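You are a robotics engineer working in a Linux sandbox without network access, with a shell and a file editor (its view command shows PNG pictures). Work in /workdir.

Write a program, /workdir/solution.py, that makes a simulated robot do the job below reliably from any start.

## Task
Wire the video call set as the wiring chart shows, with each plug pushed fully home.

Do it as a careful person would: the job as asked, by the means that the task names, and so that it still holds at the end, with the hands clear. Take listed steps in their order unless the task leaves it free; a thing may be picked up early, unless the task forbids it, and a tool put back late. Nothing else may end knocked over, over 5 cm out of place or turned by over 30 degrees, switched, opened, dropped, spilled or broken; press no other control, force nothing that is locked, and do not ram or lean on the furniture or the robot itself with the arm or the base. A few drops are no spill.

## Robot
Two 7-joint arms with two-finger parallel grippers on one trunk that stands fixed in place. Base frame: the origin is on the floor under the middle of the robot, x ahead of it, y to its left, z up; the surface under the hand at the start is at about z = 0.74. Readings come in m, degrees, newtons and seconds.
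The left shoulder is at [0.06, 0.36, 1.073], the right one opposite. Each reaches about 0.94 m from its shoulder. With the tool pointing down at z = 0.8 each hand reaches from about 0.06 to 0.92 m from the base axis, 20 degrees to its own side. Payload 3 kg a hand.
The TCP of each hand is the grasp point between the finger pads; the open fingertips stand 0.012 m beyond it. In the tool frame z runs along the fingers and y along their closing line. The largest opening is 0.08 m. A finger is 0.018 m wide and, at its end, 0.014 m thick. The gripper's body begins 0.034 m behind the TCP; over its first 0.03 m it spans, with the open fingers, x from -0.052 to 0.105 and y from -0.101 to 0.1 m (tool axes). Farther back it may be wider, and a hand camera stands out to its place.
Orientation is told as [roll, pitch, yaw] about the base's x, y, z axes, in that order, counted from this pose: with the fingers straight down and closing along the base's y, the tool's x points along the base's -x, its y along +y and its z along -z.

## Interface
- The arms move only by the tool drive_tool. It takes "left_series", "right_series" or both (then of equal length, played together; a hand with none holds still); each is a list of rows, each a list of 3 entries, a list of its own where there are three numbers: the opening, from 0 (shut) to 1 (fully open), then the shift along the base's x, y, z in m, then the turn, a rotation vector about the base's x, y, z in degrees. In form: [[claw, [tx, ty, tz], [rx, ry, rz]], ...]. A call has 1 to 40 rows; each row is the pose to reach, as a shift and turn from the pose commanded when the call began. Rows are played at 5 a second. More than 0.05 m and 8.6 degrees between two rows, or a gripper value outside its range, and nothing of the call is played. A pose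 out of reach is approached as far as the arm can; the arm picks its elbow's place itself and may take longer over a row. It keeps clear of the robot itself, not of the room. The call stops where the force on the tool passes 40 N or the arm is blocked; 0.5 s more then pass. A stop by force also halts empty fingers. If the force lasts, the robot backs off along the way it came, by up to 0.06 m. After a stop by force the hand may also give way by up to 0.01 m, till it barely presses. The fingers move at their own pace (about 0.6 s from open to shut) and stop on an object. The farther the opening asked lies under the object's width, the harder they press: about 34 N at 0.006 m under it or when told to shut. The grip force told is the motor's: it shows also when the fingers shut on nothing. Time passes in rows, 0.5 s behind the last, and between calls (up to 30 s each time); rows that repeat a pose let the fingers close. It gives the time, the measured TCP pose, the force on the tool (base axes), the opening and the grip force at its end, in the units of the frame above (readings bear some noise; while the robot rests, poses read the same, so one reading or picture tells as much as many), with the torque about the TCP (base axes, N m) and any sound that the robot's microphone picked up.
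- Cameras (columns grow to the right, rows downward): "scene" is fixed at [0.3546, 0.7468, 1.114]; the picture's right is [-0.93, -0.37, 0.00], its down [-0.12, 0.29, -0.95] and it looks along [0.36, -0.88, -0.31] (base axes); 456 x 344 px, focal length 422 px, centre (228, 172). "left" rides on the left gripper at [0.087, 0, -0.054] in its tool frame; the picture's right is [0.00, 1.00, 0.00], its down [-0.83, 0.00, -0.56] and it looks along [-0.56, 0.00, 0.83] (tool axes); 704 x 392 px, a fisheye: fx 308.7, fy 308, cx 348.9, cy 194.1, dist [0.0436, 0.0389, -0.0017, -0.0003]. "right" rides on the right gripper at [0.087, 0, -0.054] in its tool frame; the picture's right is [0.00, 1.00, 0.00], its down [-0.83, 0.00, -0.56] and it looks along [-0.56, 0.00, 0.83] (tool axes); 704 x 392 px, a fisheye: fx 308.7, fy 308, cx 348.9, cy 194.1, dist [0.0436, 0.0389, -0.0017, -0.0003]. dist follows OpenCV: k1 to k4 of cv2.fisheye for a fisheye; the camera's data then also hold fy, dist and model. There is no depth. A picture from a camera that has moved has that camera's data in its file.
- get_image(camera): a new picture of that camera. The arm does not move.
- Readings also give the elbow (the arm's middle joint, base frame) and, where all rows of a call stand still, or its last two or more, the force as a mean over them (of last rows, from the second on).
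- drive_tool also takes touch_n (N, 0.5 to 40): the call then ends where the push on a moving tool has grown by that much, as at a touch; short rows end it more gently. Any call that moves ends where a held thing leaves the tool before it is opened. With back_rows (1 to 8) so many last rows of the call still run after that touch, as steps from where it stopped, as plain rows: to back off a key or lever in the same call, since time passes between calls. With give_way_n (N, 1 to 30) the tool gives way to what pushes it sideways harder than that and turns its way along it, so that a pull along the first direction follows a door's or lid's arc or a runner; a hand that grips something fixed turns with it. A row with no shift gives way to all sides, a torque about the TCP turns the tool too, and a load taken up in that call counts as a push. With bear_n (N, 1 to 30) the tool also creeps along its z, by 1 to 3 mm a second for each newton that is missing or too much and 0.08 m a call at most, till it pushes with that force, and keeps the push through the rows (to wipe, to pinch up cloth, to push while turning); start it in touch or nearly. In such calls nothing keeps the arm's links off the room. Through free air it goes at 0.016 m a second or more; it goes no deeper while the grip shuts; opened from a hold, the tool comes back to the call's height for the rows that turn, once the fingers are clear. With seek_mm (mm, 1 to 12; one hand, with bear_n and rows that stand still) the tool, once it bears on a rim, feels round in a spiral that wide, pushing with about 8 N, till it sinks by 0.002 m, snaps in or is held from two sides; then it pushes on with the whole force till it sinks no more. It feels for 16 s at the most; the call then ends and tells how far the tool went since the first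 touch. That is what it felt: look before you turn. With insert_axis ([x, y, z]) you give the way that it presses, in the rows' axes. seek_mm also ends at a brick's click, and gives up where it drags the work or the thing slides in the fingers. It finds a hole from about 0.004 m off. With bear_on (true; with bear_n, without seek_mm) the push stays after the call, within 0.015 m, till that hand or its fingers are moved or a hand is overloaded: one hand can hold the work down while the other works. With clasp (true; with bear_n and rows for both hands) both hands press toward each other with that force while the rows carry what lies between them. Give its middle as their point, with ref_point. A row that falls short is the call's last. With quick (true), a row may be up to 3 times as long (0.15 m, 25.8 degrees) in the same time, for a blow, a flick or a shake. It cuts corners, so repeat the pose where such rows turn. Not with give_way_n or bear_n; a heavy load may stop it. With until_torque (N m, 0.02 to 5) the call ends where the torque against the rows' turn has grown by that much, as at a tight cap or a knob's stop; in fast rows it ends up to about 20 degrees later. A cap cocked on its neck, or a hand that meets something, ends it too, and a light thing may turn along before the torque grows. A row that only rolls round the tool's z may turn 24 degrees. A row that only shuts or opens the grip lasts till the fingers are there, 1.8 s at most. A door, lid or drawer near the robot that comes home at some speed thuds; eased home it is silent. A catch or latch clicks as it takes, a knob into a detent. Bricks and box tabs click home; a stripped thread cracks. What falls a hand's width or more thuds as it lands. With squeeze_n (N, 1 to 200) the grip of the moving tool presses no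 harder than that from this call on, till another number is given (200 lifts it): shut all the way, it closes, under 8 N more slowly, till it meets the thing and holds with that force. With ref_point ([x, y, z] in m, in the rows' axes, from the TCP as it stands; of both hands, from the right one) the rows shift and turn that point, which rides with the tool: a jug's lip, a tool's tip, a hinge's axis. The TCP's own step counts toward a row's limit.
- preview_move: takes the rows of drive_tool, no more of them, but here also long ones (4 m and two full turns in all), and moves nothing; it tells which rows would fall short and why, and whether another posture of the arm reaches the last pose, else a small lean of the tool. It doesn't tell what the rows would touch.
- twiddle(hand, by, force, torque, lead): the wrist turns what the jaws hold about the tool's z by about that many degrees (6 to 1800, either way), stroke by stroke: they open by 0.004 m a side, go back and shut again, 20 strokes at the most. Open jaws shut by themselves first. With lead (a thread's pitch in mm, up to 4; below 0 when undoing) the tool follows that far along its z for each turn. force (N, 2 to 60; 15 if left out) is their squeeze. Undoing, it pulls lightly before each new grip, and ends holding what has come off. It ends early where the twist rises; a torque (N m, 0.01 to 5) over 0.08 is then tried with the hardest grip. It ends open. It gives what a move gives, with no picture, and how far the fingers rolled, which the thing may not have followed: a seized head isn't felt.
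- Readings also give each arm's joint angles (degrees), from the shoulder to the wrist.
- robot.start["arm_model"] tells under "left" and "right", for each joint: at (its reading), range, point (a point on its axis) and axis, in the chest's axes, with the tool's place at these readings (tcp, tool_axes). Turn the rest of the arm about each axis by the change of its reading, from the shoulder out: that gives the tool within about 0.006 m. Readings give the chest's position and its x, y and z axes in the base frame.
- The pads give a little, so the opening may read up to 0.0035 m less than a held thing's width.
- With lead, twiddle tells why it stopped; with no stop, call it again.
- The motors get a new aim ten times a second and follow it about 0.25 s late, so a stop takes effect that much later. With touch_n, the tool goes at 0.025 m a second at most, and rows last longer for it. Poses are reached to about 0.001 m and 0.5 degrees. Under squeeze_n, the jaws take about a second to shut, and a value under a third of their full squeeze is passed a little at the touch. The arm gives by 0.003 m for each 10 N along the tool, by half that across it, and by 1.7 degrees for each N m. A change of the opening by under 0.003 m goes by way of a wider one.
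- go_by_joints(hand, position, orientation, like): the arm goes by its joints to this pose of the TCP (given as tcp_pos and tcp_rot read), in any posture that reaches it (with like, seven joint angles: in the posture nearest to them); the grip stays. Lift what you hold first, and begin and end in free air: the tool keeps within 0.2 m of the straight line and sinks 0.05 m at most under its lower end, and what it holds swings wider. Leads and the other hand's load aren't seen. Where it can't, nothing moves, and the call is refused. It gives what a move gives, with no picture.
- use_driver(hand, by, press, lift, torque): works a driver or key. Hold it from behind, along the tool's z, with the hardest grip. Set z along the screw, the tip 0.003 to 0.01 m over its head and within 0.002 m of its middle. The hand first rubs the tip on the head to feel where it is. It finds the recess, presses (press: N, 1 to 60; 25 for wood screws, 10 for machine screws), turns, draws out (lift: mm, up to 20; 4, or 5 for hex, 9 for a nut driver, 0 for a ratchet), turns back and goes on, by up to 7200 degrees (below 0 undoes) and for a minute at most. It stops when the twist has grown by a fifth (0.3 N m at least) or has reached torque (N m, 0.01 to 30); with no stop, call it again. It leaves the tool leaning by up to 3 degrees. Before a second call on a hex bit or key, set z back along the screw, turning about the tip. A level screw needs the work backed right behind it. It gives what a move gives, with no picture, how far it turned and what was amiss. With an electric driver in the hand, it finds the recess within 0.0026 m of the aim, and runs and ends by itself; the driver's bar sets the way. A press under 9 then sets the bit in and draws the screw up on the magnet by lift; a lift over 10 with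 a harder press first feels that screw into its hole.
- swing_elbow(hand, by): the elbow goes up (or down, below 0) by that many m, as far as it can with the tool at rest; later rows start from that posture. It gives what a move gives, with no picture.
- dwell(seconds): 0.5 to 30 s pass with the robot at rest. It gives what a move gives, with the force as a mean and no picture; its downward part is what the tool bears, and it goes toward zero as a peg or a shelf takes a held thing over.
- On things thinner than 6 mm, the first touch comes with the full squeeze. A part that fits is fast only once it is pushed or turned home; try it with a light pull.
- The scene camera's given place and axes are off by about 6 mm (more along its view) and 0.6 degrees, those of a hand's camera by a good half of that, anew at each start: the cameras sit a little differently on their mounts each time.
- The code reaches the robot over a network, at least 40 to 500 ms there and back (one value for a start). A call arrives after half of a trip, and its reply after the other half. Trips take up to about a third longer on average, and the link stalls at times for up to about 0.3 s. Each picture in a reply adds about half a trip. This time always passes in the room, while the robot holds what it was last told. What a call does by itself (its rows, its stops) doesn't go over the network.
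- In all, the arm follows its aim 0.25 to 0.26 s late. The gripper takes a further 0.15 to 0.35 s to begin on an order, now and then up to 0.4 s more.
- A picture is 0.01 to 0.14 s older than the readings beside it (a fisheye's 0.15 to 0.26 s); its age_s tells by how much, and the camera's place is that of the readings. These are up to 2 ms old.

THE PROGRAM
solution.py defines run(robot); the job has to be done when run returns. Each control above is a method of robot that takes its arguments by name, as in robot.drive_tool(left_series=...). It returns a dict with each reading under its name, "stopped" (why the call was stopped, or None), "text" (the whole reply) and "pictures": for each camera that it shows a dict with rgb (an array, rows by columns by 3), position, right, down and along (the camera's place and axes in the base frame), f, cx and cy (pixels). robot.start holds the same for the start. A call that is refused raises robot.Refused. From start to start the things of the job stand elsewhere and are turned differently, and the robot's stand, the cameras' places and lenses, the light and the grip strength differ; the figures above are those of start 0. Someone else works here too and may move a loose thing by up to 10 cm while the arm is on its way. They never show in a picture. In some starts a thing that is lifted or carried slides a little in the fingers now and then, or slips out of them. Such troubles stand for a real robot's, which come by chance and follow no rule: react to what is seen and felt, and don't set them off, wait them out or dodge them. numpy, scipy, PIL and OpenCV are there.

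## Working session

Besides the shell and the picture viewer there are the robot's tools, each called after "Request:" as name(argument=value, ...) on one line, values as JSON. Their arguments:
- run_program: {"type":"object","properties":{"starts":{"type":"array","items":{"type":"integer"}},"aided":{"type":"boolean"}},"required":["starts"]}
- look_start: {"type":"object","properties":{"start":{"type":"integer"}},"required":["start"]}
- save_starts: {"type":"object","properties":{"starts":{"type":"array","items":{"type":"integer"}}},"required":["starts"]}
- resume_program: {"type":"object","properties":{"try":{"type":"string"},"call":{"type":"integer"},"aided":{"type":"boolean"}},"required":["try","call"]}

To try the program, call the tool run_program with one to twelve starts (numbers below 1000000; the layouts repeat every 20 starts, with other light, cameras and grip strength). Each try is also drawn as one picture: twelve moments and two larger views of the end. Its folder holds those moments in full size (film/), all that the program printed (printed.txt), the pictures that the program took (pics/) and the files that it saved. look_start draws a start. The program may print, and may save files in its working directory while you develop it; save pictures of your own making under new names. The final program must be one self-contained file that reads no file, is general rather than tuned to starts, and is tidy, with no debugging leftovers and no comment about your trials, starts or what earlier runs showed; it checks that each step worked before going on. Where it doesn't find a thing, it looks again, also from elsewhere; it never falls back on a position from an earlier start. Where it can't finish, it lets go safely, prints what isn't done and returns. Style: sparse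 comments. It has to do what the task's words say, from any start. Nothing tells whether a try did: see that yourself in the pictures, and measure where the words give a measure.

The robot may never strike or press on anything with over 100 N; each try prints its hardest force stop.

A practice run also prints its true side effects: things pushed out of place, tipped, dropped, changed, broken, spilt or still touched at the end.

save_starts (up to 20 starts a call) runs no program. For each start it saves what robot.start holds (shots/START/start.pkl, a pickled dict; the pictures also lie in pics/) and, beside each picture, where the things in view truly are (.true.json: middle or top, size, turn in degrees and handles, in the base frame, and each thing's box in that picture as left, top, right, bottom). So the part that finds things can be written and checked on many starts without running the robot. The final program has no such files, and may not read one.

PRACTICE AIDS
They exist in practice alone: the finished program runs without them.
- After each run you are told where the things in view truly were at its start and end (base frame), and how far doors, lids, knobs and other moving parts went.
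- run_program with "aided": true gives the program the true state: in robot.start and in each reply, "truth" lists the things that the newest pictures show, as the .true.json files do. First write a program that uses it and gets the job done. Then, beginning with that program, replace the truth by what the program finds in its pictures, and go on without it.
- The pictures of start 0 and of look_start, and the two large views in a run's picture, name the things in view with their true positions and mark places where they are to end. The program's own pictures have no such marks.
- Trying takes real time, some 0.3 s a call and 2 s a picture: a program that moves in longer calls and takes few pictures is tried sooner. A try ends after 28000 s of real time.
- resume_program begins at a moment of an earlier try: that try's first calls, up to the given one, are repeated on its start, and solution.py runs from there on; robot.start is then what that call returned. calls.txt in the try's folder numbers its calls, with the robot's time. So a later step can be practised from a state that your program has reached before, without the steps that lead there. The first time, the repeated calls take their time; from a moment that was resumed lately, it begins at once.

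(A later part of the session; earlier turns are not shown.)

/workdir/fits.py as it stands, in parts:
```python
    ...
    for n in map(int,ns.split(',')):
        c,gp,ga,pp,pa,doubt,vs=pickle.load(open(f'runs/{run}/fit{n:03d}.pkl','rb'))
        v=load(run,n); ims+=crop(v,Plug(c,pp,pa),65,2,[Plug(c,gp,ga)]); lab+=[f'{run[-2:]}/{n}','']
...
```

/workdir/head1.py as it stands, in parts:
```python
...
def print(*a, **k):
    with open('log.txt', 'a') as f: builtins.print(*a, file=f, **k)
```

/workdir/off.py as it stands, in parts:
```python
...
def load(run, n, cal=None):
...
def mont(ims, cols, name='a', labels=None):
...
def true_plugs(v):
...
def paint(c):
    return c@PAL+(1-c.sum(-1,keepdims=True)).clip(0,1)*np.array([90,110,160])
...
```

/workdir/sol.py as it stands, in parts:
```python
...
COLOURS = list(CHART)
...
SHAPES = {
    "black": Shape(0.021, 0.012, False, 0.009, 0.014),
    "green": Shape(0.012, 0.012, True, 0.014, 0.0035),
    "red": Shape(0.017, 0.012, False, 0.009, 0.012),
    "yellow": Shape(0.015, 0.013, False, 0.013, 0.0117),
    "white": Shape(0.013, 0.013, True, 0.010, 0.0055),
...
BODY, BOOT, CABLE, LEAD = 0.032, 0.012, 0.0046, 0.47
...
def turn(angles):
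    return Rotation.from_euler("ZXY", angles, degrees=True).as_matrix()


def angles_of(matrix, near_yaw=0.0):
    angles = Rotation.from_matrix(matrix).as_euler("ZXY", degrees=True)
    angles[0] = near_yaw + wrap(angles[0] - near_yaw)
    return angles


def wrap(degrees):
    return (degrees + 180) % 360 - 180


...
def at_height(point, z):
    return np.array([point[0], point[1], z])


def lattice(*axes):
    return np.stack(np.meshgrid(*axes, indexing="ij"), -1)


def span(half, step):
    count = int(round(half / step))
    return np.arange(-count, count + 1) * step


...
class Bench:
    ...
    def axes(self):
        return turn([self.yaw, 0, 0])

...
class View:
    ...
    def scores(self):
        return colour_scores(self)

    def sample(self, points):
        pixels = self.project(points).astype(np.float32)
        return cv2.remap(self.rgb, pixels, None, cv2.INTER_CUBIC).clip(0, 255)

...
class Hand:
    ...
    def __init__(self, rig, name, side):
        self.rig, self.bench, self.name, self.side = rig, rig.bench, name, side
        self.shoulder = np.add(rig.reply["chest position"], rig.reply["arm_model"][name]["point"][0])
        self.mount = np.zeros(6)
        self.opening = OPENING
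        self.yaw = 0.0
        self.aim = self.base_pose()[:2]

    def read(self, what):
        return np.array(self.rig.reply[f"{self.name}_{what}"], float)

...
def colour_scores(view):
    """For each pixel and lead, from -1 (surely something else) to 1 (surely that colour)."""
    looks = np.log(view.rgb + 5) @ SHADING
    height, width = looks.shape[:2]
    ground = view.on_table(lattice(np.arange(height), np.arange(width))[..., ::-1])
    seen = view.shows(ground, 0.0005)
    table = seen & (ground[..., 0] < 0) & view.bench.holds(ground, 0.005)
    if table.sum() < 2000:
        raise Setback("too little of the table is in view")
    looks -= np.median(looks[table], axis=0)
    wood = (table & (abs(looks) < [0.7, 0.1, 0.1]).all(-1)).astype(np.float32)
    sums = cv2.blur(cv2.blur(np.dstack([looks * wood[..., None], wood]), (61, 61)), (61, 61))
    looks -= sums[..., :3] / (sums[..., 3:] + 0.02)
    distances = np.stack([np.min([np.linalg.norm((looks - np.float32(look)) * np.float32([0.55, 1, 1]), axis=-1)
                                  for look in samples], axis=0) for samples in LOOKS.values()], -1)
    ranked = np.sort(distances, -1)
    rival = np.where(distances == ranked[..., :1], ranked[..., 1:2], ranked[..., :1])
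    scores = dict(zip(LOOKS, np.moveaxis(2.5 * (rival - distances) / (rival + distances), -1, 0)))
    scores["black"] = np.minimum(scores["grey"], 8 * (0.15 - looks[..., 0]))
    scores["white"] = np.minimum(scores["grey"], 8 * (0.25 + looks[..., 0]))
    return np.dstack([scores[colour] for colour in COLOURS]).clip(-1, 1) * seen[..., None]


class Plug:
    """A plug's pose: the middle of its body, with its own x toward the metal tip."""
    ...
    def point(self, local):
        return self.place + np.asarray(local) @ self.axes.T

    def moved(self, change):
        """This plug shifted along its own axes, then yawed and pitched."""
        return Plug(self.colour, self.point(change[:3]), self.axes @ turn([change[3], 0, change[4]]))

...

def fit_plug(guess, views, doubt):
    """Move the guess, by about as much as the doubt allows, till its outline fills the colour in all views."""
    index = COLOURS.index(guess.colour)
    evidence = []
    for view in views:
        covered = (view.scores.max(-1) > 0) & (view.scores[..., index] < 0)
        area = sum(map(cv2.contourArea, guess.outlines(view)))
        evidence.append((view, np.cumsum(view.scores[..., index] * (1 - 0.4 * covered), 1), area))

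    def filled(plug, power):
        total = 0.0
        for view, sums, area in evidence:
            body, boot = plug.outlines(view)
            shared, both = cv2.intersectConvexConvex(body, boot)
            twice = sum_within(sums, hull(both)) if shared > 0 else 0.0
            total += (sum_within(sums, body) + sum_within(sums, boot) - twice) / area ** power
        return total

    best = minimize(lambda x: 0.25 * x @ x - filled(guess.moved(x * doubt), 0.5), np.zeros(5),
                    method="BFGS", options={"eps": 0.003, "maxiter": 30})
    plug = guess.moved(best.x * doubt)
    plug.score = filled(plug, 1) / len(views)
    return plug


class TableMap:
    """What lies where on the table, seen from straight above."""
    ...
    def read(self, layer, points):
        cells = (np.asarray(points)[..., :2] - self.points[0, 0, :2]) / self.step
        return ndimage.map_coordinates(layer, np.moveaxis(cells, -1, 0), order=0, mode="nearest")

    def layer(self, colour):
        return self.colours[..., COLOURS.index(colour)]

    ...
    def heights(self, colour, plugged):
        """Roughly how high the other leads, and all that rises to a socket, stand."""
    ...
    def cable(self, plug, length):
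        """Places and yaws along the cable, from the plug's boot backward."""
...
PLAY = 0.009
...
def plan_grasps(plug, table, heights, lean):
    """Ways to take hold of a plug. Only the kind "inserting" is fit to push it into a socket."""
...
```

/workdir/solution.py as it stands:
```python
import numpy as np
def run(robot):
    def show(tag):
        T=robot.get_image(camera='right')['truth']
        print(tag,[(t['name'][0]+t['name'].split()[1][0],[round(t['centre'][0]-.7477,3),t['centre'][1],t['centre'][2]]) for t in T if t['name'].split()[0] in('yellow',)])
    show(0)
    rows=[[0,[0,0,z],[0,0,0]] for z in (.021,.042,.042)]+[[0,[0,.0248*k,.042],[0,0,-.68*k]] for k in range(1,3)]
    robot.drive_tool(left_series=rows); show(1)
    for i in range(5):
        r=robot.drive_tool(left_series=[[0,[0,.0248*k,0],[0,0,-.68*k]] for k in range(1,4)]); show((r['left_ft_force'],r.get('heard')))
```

View /workdir/v/a.png

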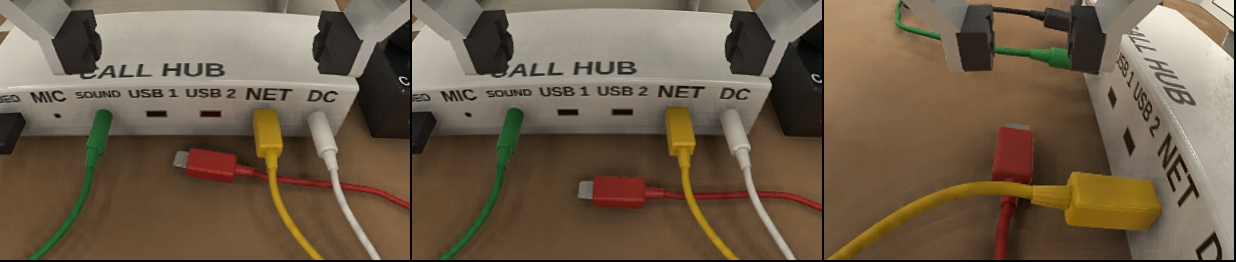

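```bash
cd /workdir && cat > gr.py <<'EOF'
from off import *
import sys,re
ims=[];lab=[]
for a in sys.argv[1:]:
    run,ns=a.split(':'); log=open(f'runs/{run}/log.txt').read()
    for n in map(int,ns.split(',')):
        c,gp,ga,pp,pa,doubt,vs=pickle.load(open(f'runs/{run}/fit{n:03d}.pkl','rb'))
        v=load(run,n); m=TableMap([v]); p=Plug(c,pp,pa)
        pre=log[:log.index(f'. view {n} ')]; plugged=set(re.findall(r'PLUGGED (.*)',pre))
        H=m.heights(c,plugged); G=sorted(plan_grasps(p,m,H,-12),key=lambda g:g.cost)
        ctr=p.point([-.03,0,0]); res=.0007; h=130
        P=at_height(ctr,.005)-lattice(span(h*res,res),span(h*res,res),[0])[:,:,0]
        A=v.sample(P).astype(np.uint8); B=(paint(np.dstack([m.read(m.layer(k),P) for k in COLOURS])).clip(0,255)*.7+(m.read(H,P)>.001)[...,None]*np.array([0,0,70])+(m.read(H,P)>.006)[...,None]*np.array([70,0,0])).astype(np.uint8)
        px=lambda q:np.round((ctr-q)[...,1::-1]/res+h).astype(np.int32)
        for im in (A,B):
            for q,_ in m.cable(p,.15): cv2.circle(im,tuple(px(q).tolist()),0,(0,255,255))
            cv2.line(im,tuple(px(p.place).tolist()),tuple(px(p.point([.016,0,0])).tolist()),(255,0,255))
            for g in G[:1]:
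                for s in (1,-1):
                    w=(g.width+PLAY)/2; cv2.polylines(im,[px(g.place+np.array([[-.009,s*w,0],[.009,s*w,0],[.009,s*(w+.014),0],[-.009,s*(w+.014),0]])@turn(g.angles).T)],True,(255,0,255))
        ims+=[A,B]; lab+=[f'{run[9:]}/{n} {c}',f'{G[0].kind} {G[0].cost:.1f}' if G else 'none']
mont(ims,6,labels=lab)
EOF
python3 gr.py 008_start0:52,56,60,64,72,76 008_start4:77,91,33
```

```text
(no output)
```

View /workdir/v/a.png

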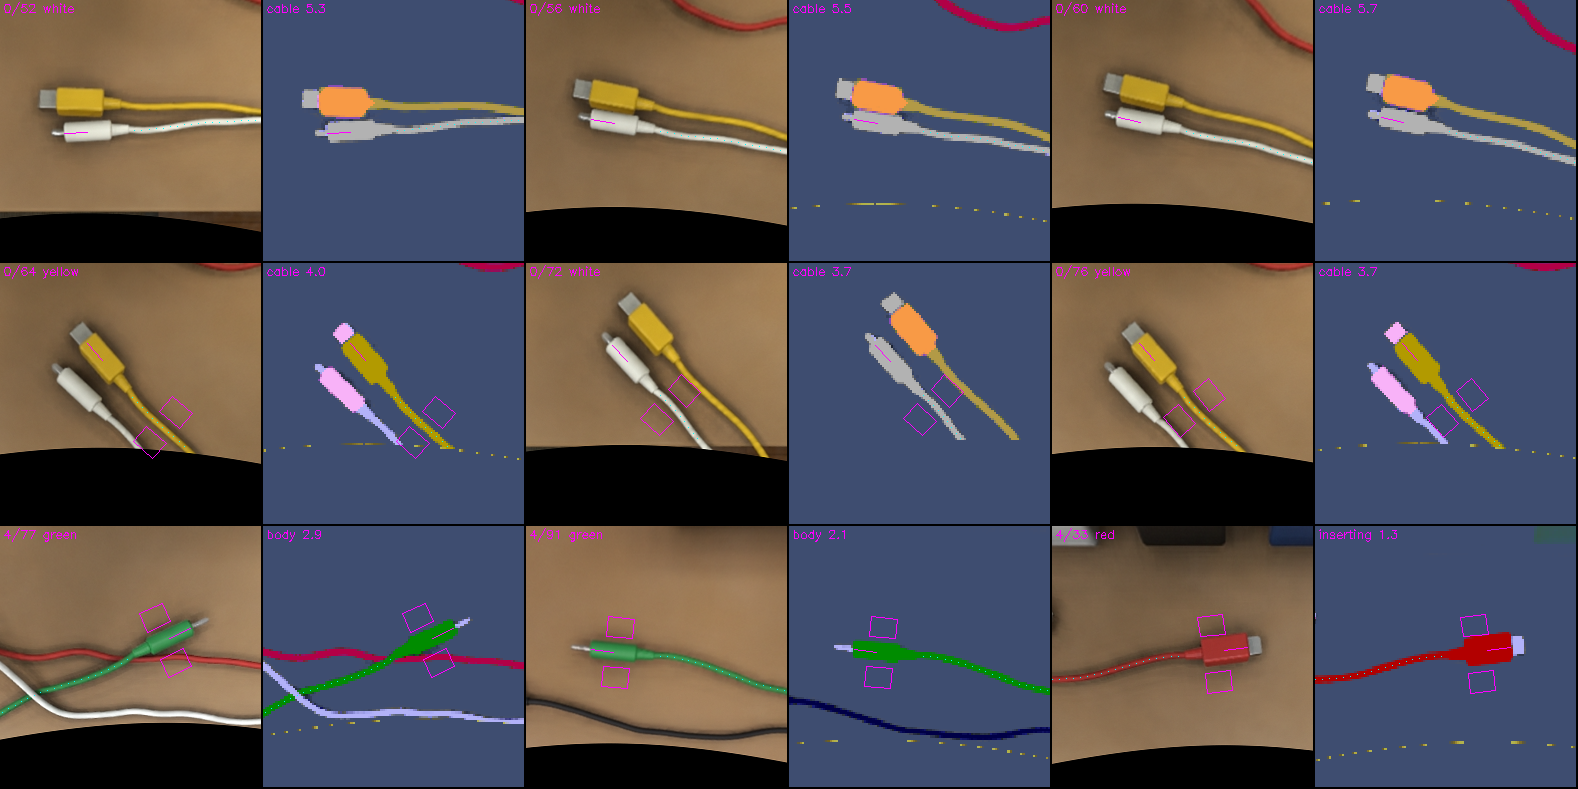

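```bash
cd /workdir && python3 - <<'EOF'
s=open('/workdir/src/c_sight.py').read()
s=s.replace('''    scores["black"] = np.minimum(scores["grey"], 8 * (0.15 - looks[..., 0]))''','''    scores["black"] = np.minimum(scores["grey"], 8 * (0.15 - looks[..., 0]) * seen)''')
s=s.replace(".clip(-1, 1) * seen[..., None]",".clip(-1, 1)")
s=s.replace('''then yawed and pitched."""
        return Plug(self.colour, self.point(change[:3]), self.axes @ turn([change[3], 0, change[4]]))''','''then turned about them."""
        return Plug(self.colour, self.point(change[:3]), self.axes @ turn(change[3:]))''')
s=s.replace('''        covered = (view.scores.max(-1) > 0) & (view.scores[..., index] < 0)
''','''        own = view.scores[..., index]
        weight = np.where(own > 0, 1.0, np.where(view.scores.max(-1) > 0, W[0], W[1]))
''').replace("np.cumsum(view.scores[..., index] * (1 - 0.4 * covered), 1)","np.cumsum(own * weight, 1)").replace("np.zeros(5)","np.zeros(6)").replace("0.25 * x @ x","W[2] * x @ x").replace("def fit_plug","W = [0.6, 1, 0.25]\ndef fit_plug")
open('/workdir/src/c_sight.py','w').write(s)
EOF
cat > e3.py <<'EOF'
from off import *
import sol,sys
data=[]
for run in sys.argv[1].split(','):
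  for f in sorted(glob.glob(f'runs/{run}*/fit*.pkl')):
    c,gp,ga,pp,pa,doubt,vs=pickle.load(open(f,'rb'))
    if .0006<doubt[1]<.0011:
        v=load(f.split('/')[1],vs[0]); T=[(p,y,t) for k,p,y,t in true_plugs(v) if k==c]
        if not T: continue
        p,y,t=min(T,key=lambda a:np.linalg.norm(a[0]-gp)); A=turn([wrap(2*y)/2,0,90-t['tilt']])
        data.append((v,Plug(c,p+A[:,0]*(BOOT-SHAPES[c].tip)/2,A),Plug(c,gp,ga)))
def test(w,D,noise):
    if w: sol.W[:]=w
    rng=np.random.default_rng(0); E={}
    for v,q,g in data:
        g=g.moved(rng.uniform(-1,1,6)*[.004,0,.004,0,0,10]*noise)
        f=fit_plug(g,[v],D) if D else g; tip=[BODY/2+q.shape.tip,0,0]
        E.setdefault(q.colour,[]).append(np.r_[(f.point(tip)-q.point(tip))@q.axes*1e3,angles_of(q.axes.T@f.axes)[2]][[0,2,3]].tolist()+[f.score])
    print(w,noise,' '.join(f"{c[0]} {np.mean(E[c],0)[:3].round(1)}±{np.std(E[c],0)[:3].round(1)} {np.min(E[c],0)[3]:.1f}" for c in COLOURS).replace('  ',' '))
D=[.003,.0007,.003,2,4,8]
if __name__=='__main__':
    exec(sys.argv[2])
EOF
python3 e3.py 008 "
test(0,None,0)
for w in ([.6,1,.25],[1,1.5,.25],[1,2,.25],[2,2,.25],[1,3,.25]):
    test(w,D,0)
test([1,2,.25],D,1)"
```

```text
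0 0 b [ 0.4 0.4 -0.9]±[0.4 0.9 1.3] 0.0 g [-0.3 0.4 -1.3]±[0.3 0.9 0.9] 0.0 r [-0.4 0.2 0.5]±[0.7 0.3 0.8] 0.0 y [-0.5 -0.1 0.1]±[0. 0.5 0.8] 0.0 w [ 0.7 1.4 -2.4]±[1.1 0.8 3.5] 0.0
[0.6, 1, 0.25] 0 b [ 2. -0.6 -0.6]±[0.8 0.2 1.2] 0.7 g [-0.3 0.2 -1.5]±[0.5 0.5 0.7] 0.7 r [ 1.2 -0.3 -0.1]±[0.7 0.5 0.7] 0.6 y [ 1.3 -0.8 -2.1]±[0.3 0.6 1.1] 0.6 w [ 1.4 1.5 -6. ]±[1.1 0.8 2.9] 0.7
[1, 1.5, 0.25] 0 b [ 2.8 -0.8 -0.7]±[0.7 0.4 0.6] 0.7 g [-0.2 -0.5 -0. ]±[0.7 0.7 0.7] 0.7 r [ 1.8 -0.6 0.3]±[0.5 0.6 0.8] 0.6 y [ 1.8 -1.7 0.1]±[0.4 0.3 0.7] 0.6 w [ 2.6 0.5 -3.7]±[1. 0.5 1.8] 0.7
[1, 2, 0.25] 0 b [ 2.8 -1.1 0.6]±[0.8 0.4 1. ] 0.7 g [ 0.4 -0.8 0.2]±[0.8 0.8 0.8] 0.7 r [ 2.1 -0.9 0.7]±[0.8 0.7 1.1] 0.6 y [ 2.5 -3.2 2.3]±[0.6 1.4 2.2] 0.6 w [ 3.3 0.3 -3.7]±[1.2 0.6 3.3] 0.7
[2, 2, 0.25] 0 b [ 2.6 -1.1 0.3]±[0.9 0.3 1. ] 0.7 g [ 0.3 -0.7 0.1]±[0.6 0.6 0.4] 0.7 r [ 2. -0.9 0.9]±[0.4 0.6 0.5] 0.6 y [ 2.6 -2.  0.5]±[0.4 0.3 0.3] 0.6 w [ 3.4 0.4 -4.1]±[1.1 0.6 2.9] 0.7
[1, 3, 0.25] 0 b [ 1.9 -1.3 1.9]±[0.8 0.4 1.1] 0.7 g [ 0.5 -1.6 1.5]±[1.1 0.8 2. ] 0.7 r [ 2.4 -1.6 1.8]±[0.9 1.1 1.6] 0.6 y [ 3.9 -3.9 2.2]±[0.6 0.8 1.9] 0.6 w [ 4.1 -0.3 -3. ]±[1.2 0.8 1.8] 0.7
[1, 2, 0.25] 1 b [ 2.6 -1.  0.5]±[0.6 0.7 1.3] 0.6 g [ 0.9 -0.6 -1.3]±[2.1 0.7 2.6] 0.6 r [ 2.3 -1.  0.9]±[0.4 0.6 0.7] 0.6 y [ 3.2 -1.8 -1. ]±[0.3 0.7 1.5] 0.6 w [ 3.6 0.2 -3.7]±[1.3 0.7 2.5] 0.6
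```

```bash
cd /workdir && ls && cat build.sh && cat src/a_base.py
```

```text
__pycache__
brief.sh
build.sh
e1.py
e2.py
e3.py
fits.py
gr.py
head0.py
head1.py
lib0.py
mont.py
off.py
origins.json
pics
runs
shots
sol.py
sol_v1.py
solution.py
src
start0
surv.py
t1.py
t2.py
t3.py
t4.py
t5.py
t6.py
v
#!/bin/bash
# build.sh [dev|final] [runfile]
cd /workdir
if [ "$1" = final ]; then cat src/[a-z]_*.py > solution.py; else cat src/[a-z]_*.py src/dev.py $2 > solution.py; fi
cat src/[a-z]_*.py > sol.py
python3 -m py_compile solution.py && wc -l solution.py
"""Wire the video call set as its wiring chart shows.

Work is done in the bench frame: origin on the table under the hub's middle socket,
x into the devices, y to the left, z up. Angles of a hand are (yaw, roll, pitch) in degrees.
"""
from collections import Counter, namedtuple
from functools import cached_property, lru_cache
from itertools import product

import cv2
import numpy as np
from scipy import ndimage
from scipy.optimize import least_squares, minimize
from scipy.spatial.transform import Rotation

# Lead: its socket on the hub, its socket on the other device.
CHART = {
    "black": ("hub VIDEO", "monitor VIDEO"),
    "green": ("hub SOUND", "speakerphone IN"),
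    "red": ("hub USB 2", "camera USB"),
    "yellow": ("hub NET", "router NET 1"),
    "white": ("hub DC", "power DC"),
}
COLOURS = list(CHART)

Socket = namedtuple("Socket", "y width height round shade")
SOCKETS = {
    "monitor VIDEO": Socket(0.357, 0.0150, 0.0055, False, 0.15),
    "speakerphone IN": Socket(0.239, 0.0044, 0.0044, True, 0.45),
    "speakerphone OUT": Socket(0.195, 0.0044, 0.0044, True, 0.45),
    "hub VIDEO": Socket(0.110, 0.0150, 0.0055, False, 1.0),
    "hub MIC": Socket(0.072, 0.0044, 0.0044, True, 1.0),
    "hub SOUND": Socket(0.036, 0.0044, 0.0044, True, 1.0),
    "hub USB 1": Socket(0.0, 0.0130, 0.0055, False, 1.0),
    "hub USB 2": Socket(-0.036, 0.0130, 0.0055, False, 1.0),
    "hub NET": Socket(-0.072, 0.0127, 0.0090, False, 1.0),
    "hub DC": Socket(-0.108, 0.0064, 0.0064, True, 1.0),
    "camera USB": Socket(-0.193, 0.0130, 0.0055, False, 0.15),
    "router NET 1": Socket(-0.277, 0.0127, 0.0090, False, 0.3),
    "router NET 2": Socket(-0.319, 0.0127, 0.0090, False, 0.3),
    "power DC": Socket(-0.403, 0.0064, 0.0064, True, 0.9),
}
SOCKET_Z = 0.026
TABLE_Z = 0.74

# Solids behind the front faces as (least x, least y, greatest y, height).
OBSTACLES = np.array([
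    (0.0, -0.433, 0.422, 0.052),      # cases
    (0.022, -0.220, -0.166, 0.125),   # conference camera's head
    (0.052, 0.245, 0.470, 0.240),     # screen
    (0.060, -0.335, -0.260, 0.175),   # aerials
    (0.110, -0.400, 0.400, 0.320),    # chart
])

Shape = namedtuple("Shape", "width height round tip tip_width")
SHAPES = {
    "black": Shape(0.021, 0.012, False, 0.009, 0.014),
    "green": Shape(0.012, 0.012, True, 0.014, 0.0035),
    "red": Shape(0.017, 0.012, False, 0.009, 0.012),
    "yellow": Shape(0.015, 0.013, False, 0.013, 0.0117),
    "white": Shape(0.013, 0.013, True, 0.010, 0.0055),
}
BODY, BOOT, CABLE, LEAD = 0.032, 0.012, 0.0046, 0.47

OPENING = 0.08
TOOL_DOWN = np.diag([-1.0, 1.0, -1.0])
CAMERA_PLACE = np.array([0.087, 0.0, -0.054])
CAMERA_AXES = np.array([[0, 1, 0], [-0.8268, 0, -0.5625], [-0.5625, 0, 0.8268]])


class Setback(Exception):
    """A step did not work and has to be planned anew."""


def turn(angles):
    return Rotation.from_euler("ZXY", angles, degrees=True).as_matrix()


def angles_of(matrix, near_yaw=0.0):
    angles = Rotation.from_matrix(matrix).as_euler("ZXY", degrees=True)
    angles[0] = near_yaw + wrap(angles[0] - near_yaw)
    return angles


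def wrap(degrees):
    return (degrees + 180) % 360 - 180


def heading(yaw):
    return np.array([np.cos(np.radians(yaw)), np.sin(np.radians(yaw)), 0.0])


def at_height(point, z):
    return np.array([point[0], point[1], z])


def lattice(*axes):
    return np.stack(np.meshgrid(*axes, indexing="ij"), -1)


def span(half, step):
    count = int(round(half / step))
    return np.arange(-count, count + 1) * step


def clearance(place, angles, opening):
    """The gap between a hand in this pose and the devices."""
    parts = [lattice([-0.009, 0.009], [-opening / 2 - thick, opening / 2 + thick], [z])
             for thick, z in ((0.014, -0.012), (0.026, 0.022), (0.032, 0.034))]
    parts += [lattice([-0.018, 0.018], span(0.1, 0.005), [0.034]),
              lattice([-0.03, 0.03], span(0.1, 0.025), [0.07]),
              lattice([0.052], span(0.04, 0.02), [0.042, 0.082]),
              lattice([-0.115, -0.09, -0.06], [-0.03, 0.03], [0.046, 0.09]),
              lattice([-0.05, 0.0, 0.05], span(0.05, 0.025), [0.12, 0.2, 0.28])]
    x, y, z = (place + np.concatenate([part.reshape(-1, 3) for part in parts]) @ turn(angles).T).T[..., None]
    front, right, left, top = OBSTACLES.T
    return np.max([front - x, right - y, y - left, z - top], axis=0).min()


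class Bench:
    """Where the devices, their sockets and the table's edges are."""

    def __init__(self):
        self.origin = np.array([0.0, 0.0, TABLE_Z])
        self.yaw = 0.0
        self.sockets = {name: np.array([0.0, s.y, SOCKET_Z]) for name, s in SOCKETS.items()}
        self.front, self.left, self.right = -np.inf, np.inf, -np.inf

    @property
    def axes(self):
        return turn([self.yaw, 0, 0])

    def holds(self, points, margin):
        x, y = points[..., 0], points[..., 1]
        return (x > self.front + margin) & (y < self.left - margin) & (y > self.right + margin)


class View:
    """A hand camera's picture with the tool's pose at that time."""

    def __init__(self, hand, picture):
        self.hand, self.bench = hand, hand.bench
        self.rgb = picture["rgb"].astype(np.float32)
        self.focal = np.array([picture["f"], picture["fy"]])
        self.centre = np.array([picture["cx"], picture["cy"]])
        self.bend = np.r_[np.asarray(picture["dist"])[::-1], 1.0]
        self.tool = hand.base_pose()
        self.place()

    def place(self):
        bench, mount = self.bench, self.hand.mount
        self.tcp = (self.tool[0] - bench.origin) @ bench.axes
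        self.turn = bench.axes.T @ self.tool[1]
        axes = CAMERA_AXES @ (self.turn @ TOOL_DOWN).T
        self.eye = self.tcp + self.turn @ TOOL_DOWN @ CAMERA_PLACE + mount[:3] @ axes
        self.axes = Rotation.from_rotvec(mount[3:]).as_matrix() @ axes

    def project(self, points):
        local = (np.asarray(points) - self.eye) @ self.axes.T
        radius = np.hypot(local[..., 0], local[..., 1]) + 1e-12
        angle = np.arctan2(radius, local[..., 2])
        scale = angle * np.polyval(self.bend, angle ** 2) / radius
        return self.centre + self.focal * local[..., :2] * scale[..., None]

    def on_table(self, pixels):
        flat = (np.asarray(pixels, float) - self.centre) / self.focal
        bent = angle = np.linalg.norm(flat, axis=-1, keepdims=True) + 1e-12
        for _ in range(10):
            angle = bent / np.polyval(self.bend, angle ** 2)
        rays = np.concatenate([flat * np.sin(angle) / bent, np.cos(angle)], -1) @ self.axes
        return self.eye - rays * self.eye[2] / np.minimum(rays[..., 2:], -1e-3)

    @cached_property
    def scores(self):
        return colour_scores(self)

    def sample(self, points):
        pixels = self.project(points).astype(np.float32)
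        return cv2.remap(self.rgb, pixels, None, cv2.INTER_CUBIC).clip(0, 255)

    def shows(self, points, margin=0.002):
        """Which points lie in the picture and are not behind the hand's own fingers."""
        pixels = self.project(points)
        size = np.array(self.rgb.shape[1::-1])
        seen = ((pixels > 4) & (pixels < size - 5)).all(-1)
        seen &= np.linalg.norm(pixels - self.centre, axis=-1) < 0.49 * size[0]
        tool = self.turn @ TOOL_DOWN
        eye = (self.eye - self.tcp) @ tool
        rays = (np.asarray(points) - self.eye) @ tool
        for x in (0.0095, 0.003, -0.003, -0.0095):
            share = (x - eye[0]) / np.minimum(rays[..., 0], -1e-6)
            out = abs(eye[1] + share * rays[..., 1]) - self.tool[2] / 2
            z = eye[2] + share * rays[..., 2]
            thick = np.interp(z, [-0.022, -0.005], [0.027, 0.015]) + margin
            finger = (out > -margin) & (out < thick) & (z < 0.012 + margin)
            seen &= (share > 1) | ~(finger | (z < -0.03))
        return seen


class Hand:
    """One arm, moved in the bench frame."""

    def __init__(self, rig, name, side):
        self.rig, self.bench, self.name, self.side = rig, rig.bench, name, side
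        self.shoulder = np.add(rig.reply["chest position"], rig.reply["arm_model"][name]["point"][0])
        self.mount = np.zeros(6)
        self.opening = OPENING
        self.yaw = 0.0
        self.aim = self.base_pose()[:2]

    def read(self, what):
        return np.array(self.rig.reply[f"{self.name}_{what}"], float)

    def base_pose(self):
        matrix = Rotation.from_euler("xyz", self.read("tcp_rot"), degrees=True).as_matrix()
        return self.read("tcp_pos"), matrix, self.gap

    @property
    def gap(self):
        return float(self.read("finger_gap"))

    @property
    def place(self):
        return (self.read("tcp_pos") - self.bench.origin) @ self.bench.axes

    @property
    def angles(self):
        return angles_of(self.bench.axes.T @ self.base_pose()[1], self.yaw)

    def path(self, waypoints, step, twist=7.5):
        """Base-frame poses, one a row, from the commanded pose through the waypoints."""
        axes = self.bench.axes
        last = np.r_[(self.aim[0] - self.bench.origin) @ axes, angles_of(axes.T @ self.aim[1], self.yaw)]
        poses = []
        for place, angles in waypoints:
            change = np.r_[place, angles] - last
            count = max(np.linalg.norm(change[:3]) / step, abs(change[3:]).sum() / twist, 1)
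            for share in np.linspace(0, 1, int(np.ceil(count)) + 1)[1:]:
                pose = last + share * change
                poses.append((self.bench.origin + axes @ pose[:3], axes @ turn(pose[3:]), pose[3]))
            last = last + change
        return poses

    def rows(self, poses):
        claw = float(np.clip(self.opening / OPENING, 0, 1))
        return [[claw, (place - self.aim[0]).tolist(),
                 Rotation.from_matrix(matrix @ self.aim[1].T).as_rotvec(degrees=True).tolist()]
                for place, matrix, _ in poses]

    def follow(self, poses, interrupted):
        """Keep track of the commanded pose after a call; tell whether its end was reached."""
        place, matrix, _ = self.base_pose()
        misses = [np.linalg.norm(place - p) + 0.1 * np.linalg.norm(matrix - m) for p, m, _ in poses]
        self.yaw = poses[int(np.argmin(misses))][2]
        goal, goal_matrix, _ = poses[-1]
        share = 1.0 if interrupted or misses[-1] > 0.006 else 0.4
        error = Rotation.from_matrix(matrix @ goal_matrix.T).as_rotvec()
        self.aim = (goal + share * (place - goal), Rotation.from_rotvec(share * error).as_matrix() @ goal_matrix)
        return misses[-1] < 0.012

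    def reaches(self, *waypoints):
        rows = self.rows(self.path(waypoints, 0.2, 45))
        return "short" not in self.rig.robot.preview_move(**{self.name + "_series": rows})["text"]

    def move(self, *waypoints, **options):
        return self.rig.drive({self: waypoints}, **options)

    def route(self, place, angles, height):
        """Waypoints up, across and down, as far back from the devices as the hand needs."""
        start, tilt = self.place, self.angles
        first, last = (at_height(point, max(point[2], height)) for point in (start, place))
        for back in (0.0, -0.07, -0.11, -0.16):
            ends = [np.r_[min(point[0], back), point[1:], turned] for point, turned in ((first, tilt), (last, angles))]
            if all(clearance(pose[:3], pose[3:], OPENING) > 0.015 for pose in np.linspace(*ends, 25)):
                break
        points = [np.r_[start, tilt], np.r_[first, tilt], *ends, np.r_[last, angles], np.r_[place, angles]]
        kept = [new for old, new in zip(points, points[1:]) if not np.allclose(old, new)] or points[-1:]
        return [(pose[:3], pose[3:]) for pose in kept for _ in range(2)][:-1]

    def travel(self, place, angles, height=0.09, **options):
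        if not self.move(*self.route(place, angles, height), **options):
            raise Setback(self.rig.reply["stopped"] or f"the {self.name} hand fell short")

    def raise_elbow(self):
        for _ in range(3):
            if abs(self.read("joint angles")[2]) > 20:
                self.rig.note(self.rig.robot.swing_elbow(hand=self.name, by=0.2))

    def settle(self, place, angles, within=0.0006):
        for _ in range(3):
            if abs(self.place - place).max() < within:
                break
            self.move((place, angles))

    def grip(self, opening):
        self.opening = opening
        self.rig.play({self: [(*self.aim, self.yaw)] * 3})

    def press(self, **options):
        self.rig.play({self: [(*self.aim, self.yaw)] * 11}, insert_axis=self.bench.axes[:, 0].tolist(), **options)

    def look(self):
        return View(self, self.rig.robot.get_image(camera=self.name)["pictures"][self.name])


class Rig:
    """The robot's two hands and its latest readings."""

    def __init__(self, robot):
        self.robot, self.reply = robot, robot.start
        self.bench = Bench()
        self.heard = Counter()
        self.left, self.right = self.hands = Hand(self, "left", 1), Hand(self, "right", -1)

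    def other(self, hand):
        return self.right if hand is self.left else self.left

    def note(self, reply):
        self.reply = reply
        for sound in ("snap", "pop"):
            self.heard[sound] += str(reply.get("heard", "")).count(sound)

    def play(self, paths, **options):
        series = {hand.name + "_series": hand.rows(poses) for hand, poses in paths.items()}
        self.note(self.robot.drive_tool(**series, **options))
        stopped = bool(self.reply["stopped"])
        reached = [hand.follow(poses, stopped or "bear_n" in options) for hand, poses in paths.items()]
        return all(reached) and not stopped

    def drive(self, waypoints, step=0.04, **options):
        """Move hands through their waypoints; tell whether they got to the end."""
        paths = {hand: hand.path(points, step) for hand, points in waypoints.items()}
        count = max(map(len, paths.values())) + 1
        paths = {hand: poses + poses[-1:] * (count - len(poses)) for hand, poses in paths.items()}
        size = int(np.ceil(count / np.ceil(count / 22)))
        return all(self.play({hand: poses[i:i + size] for hand, poses in paths.items()}, **options)
                   for i in range(0, count, size))
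```

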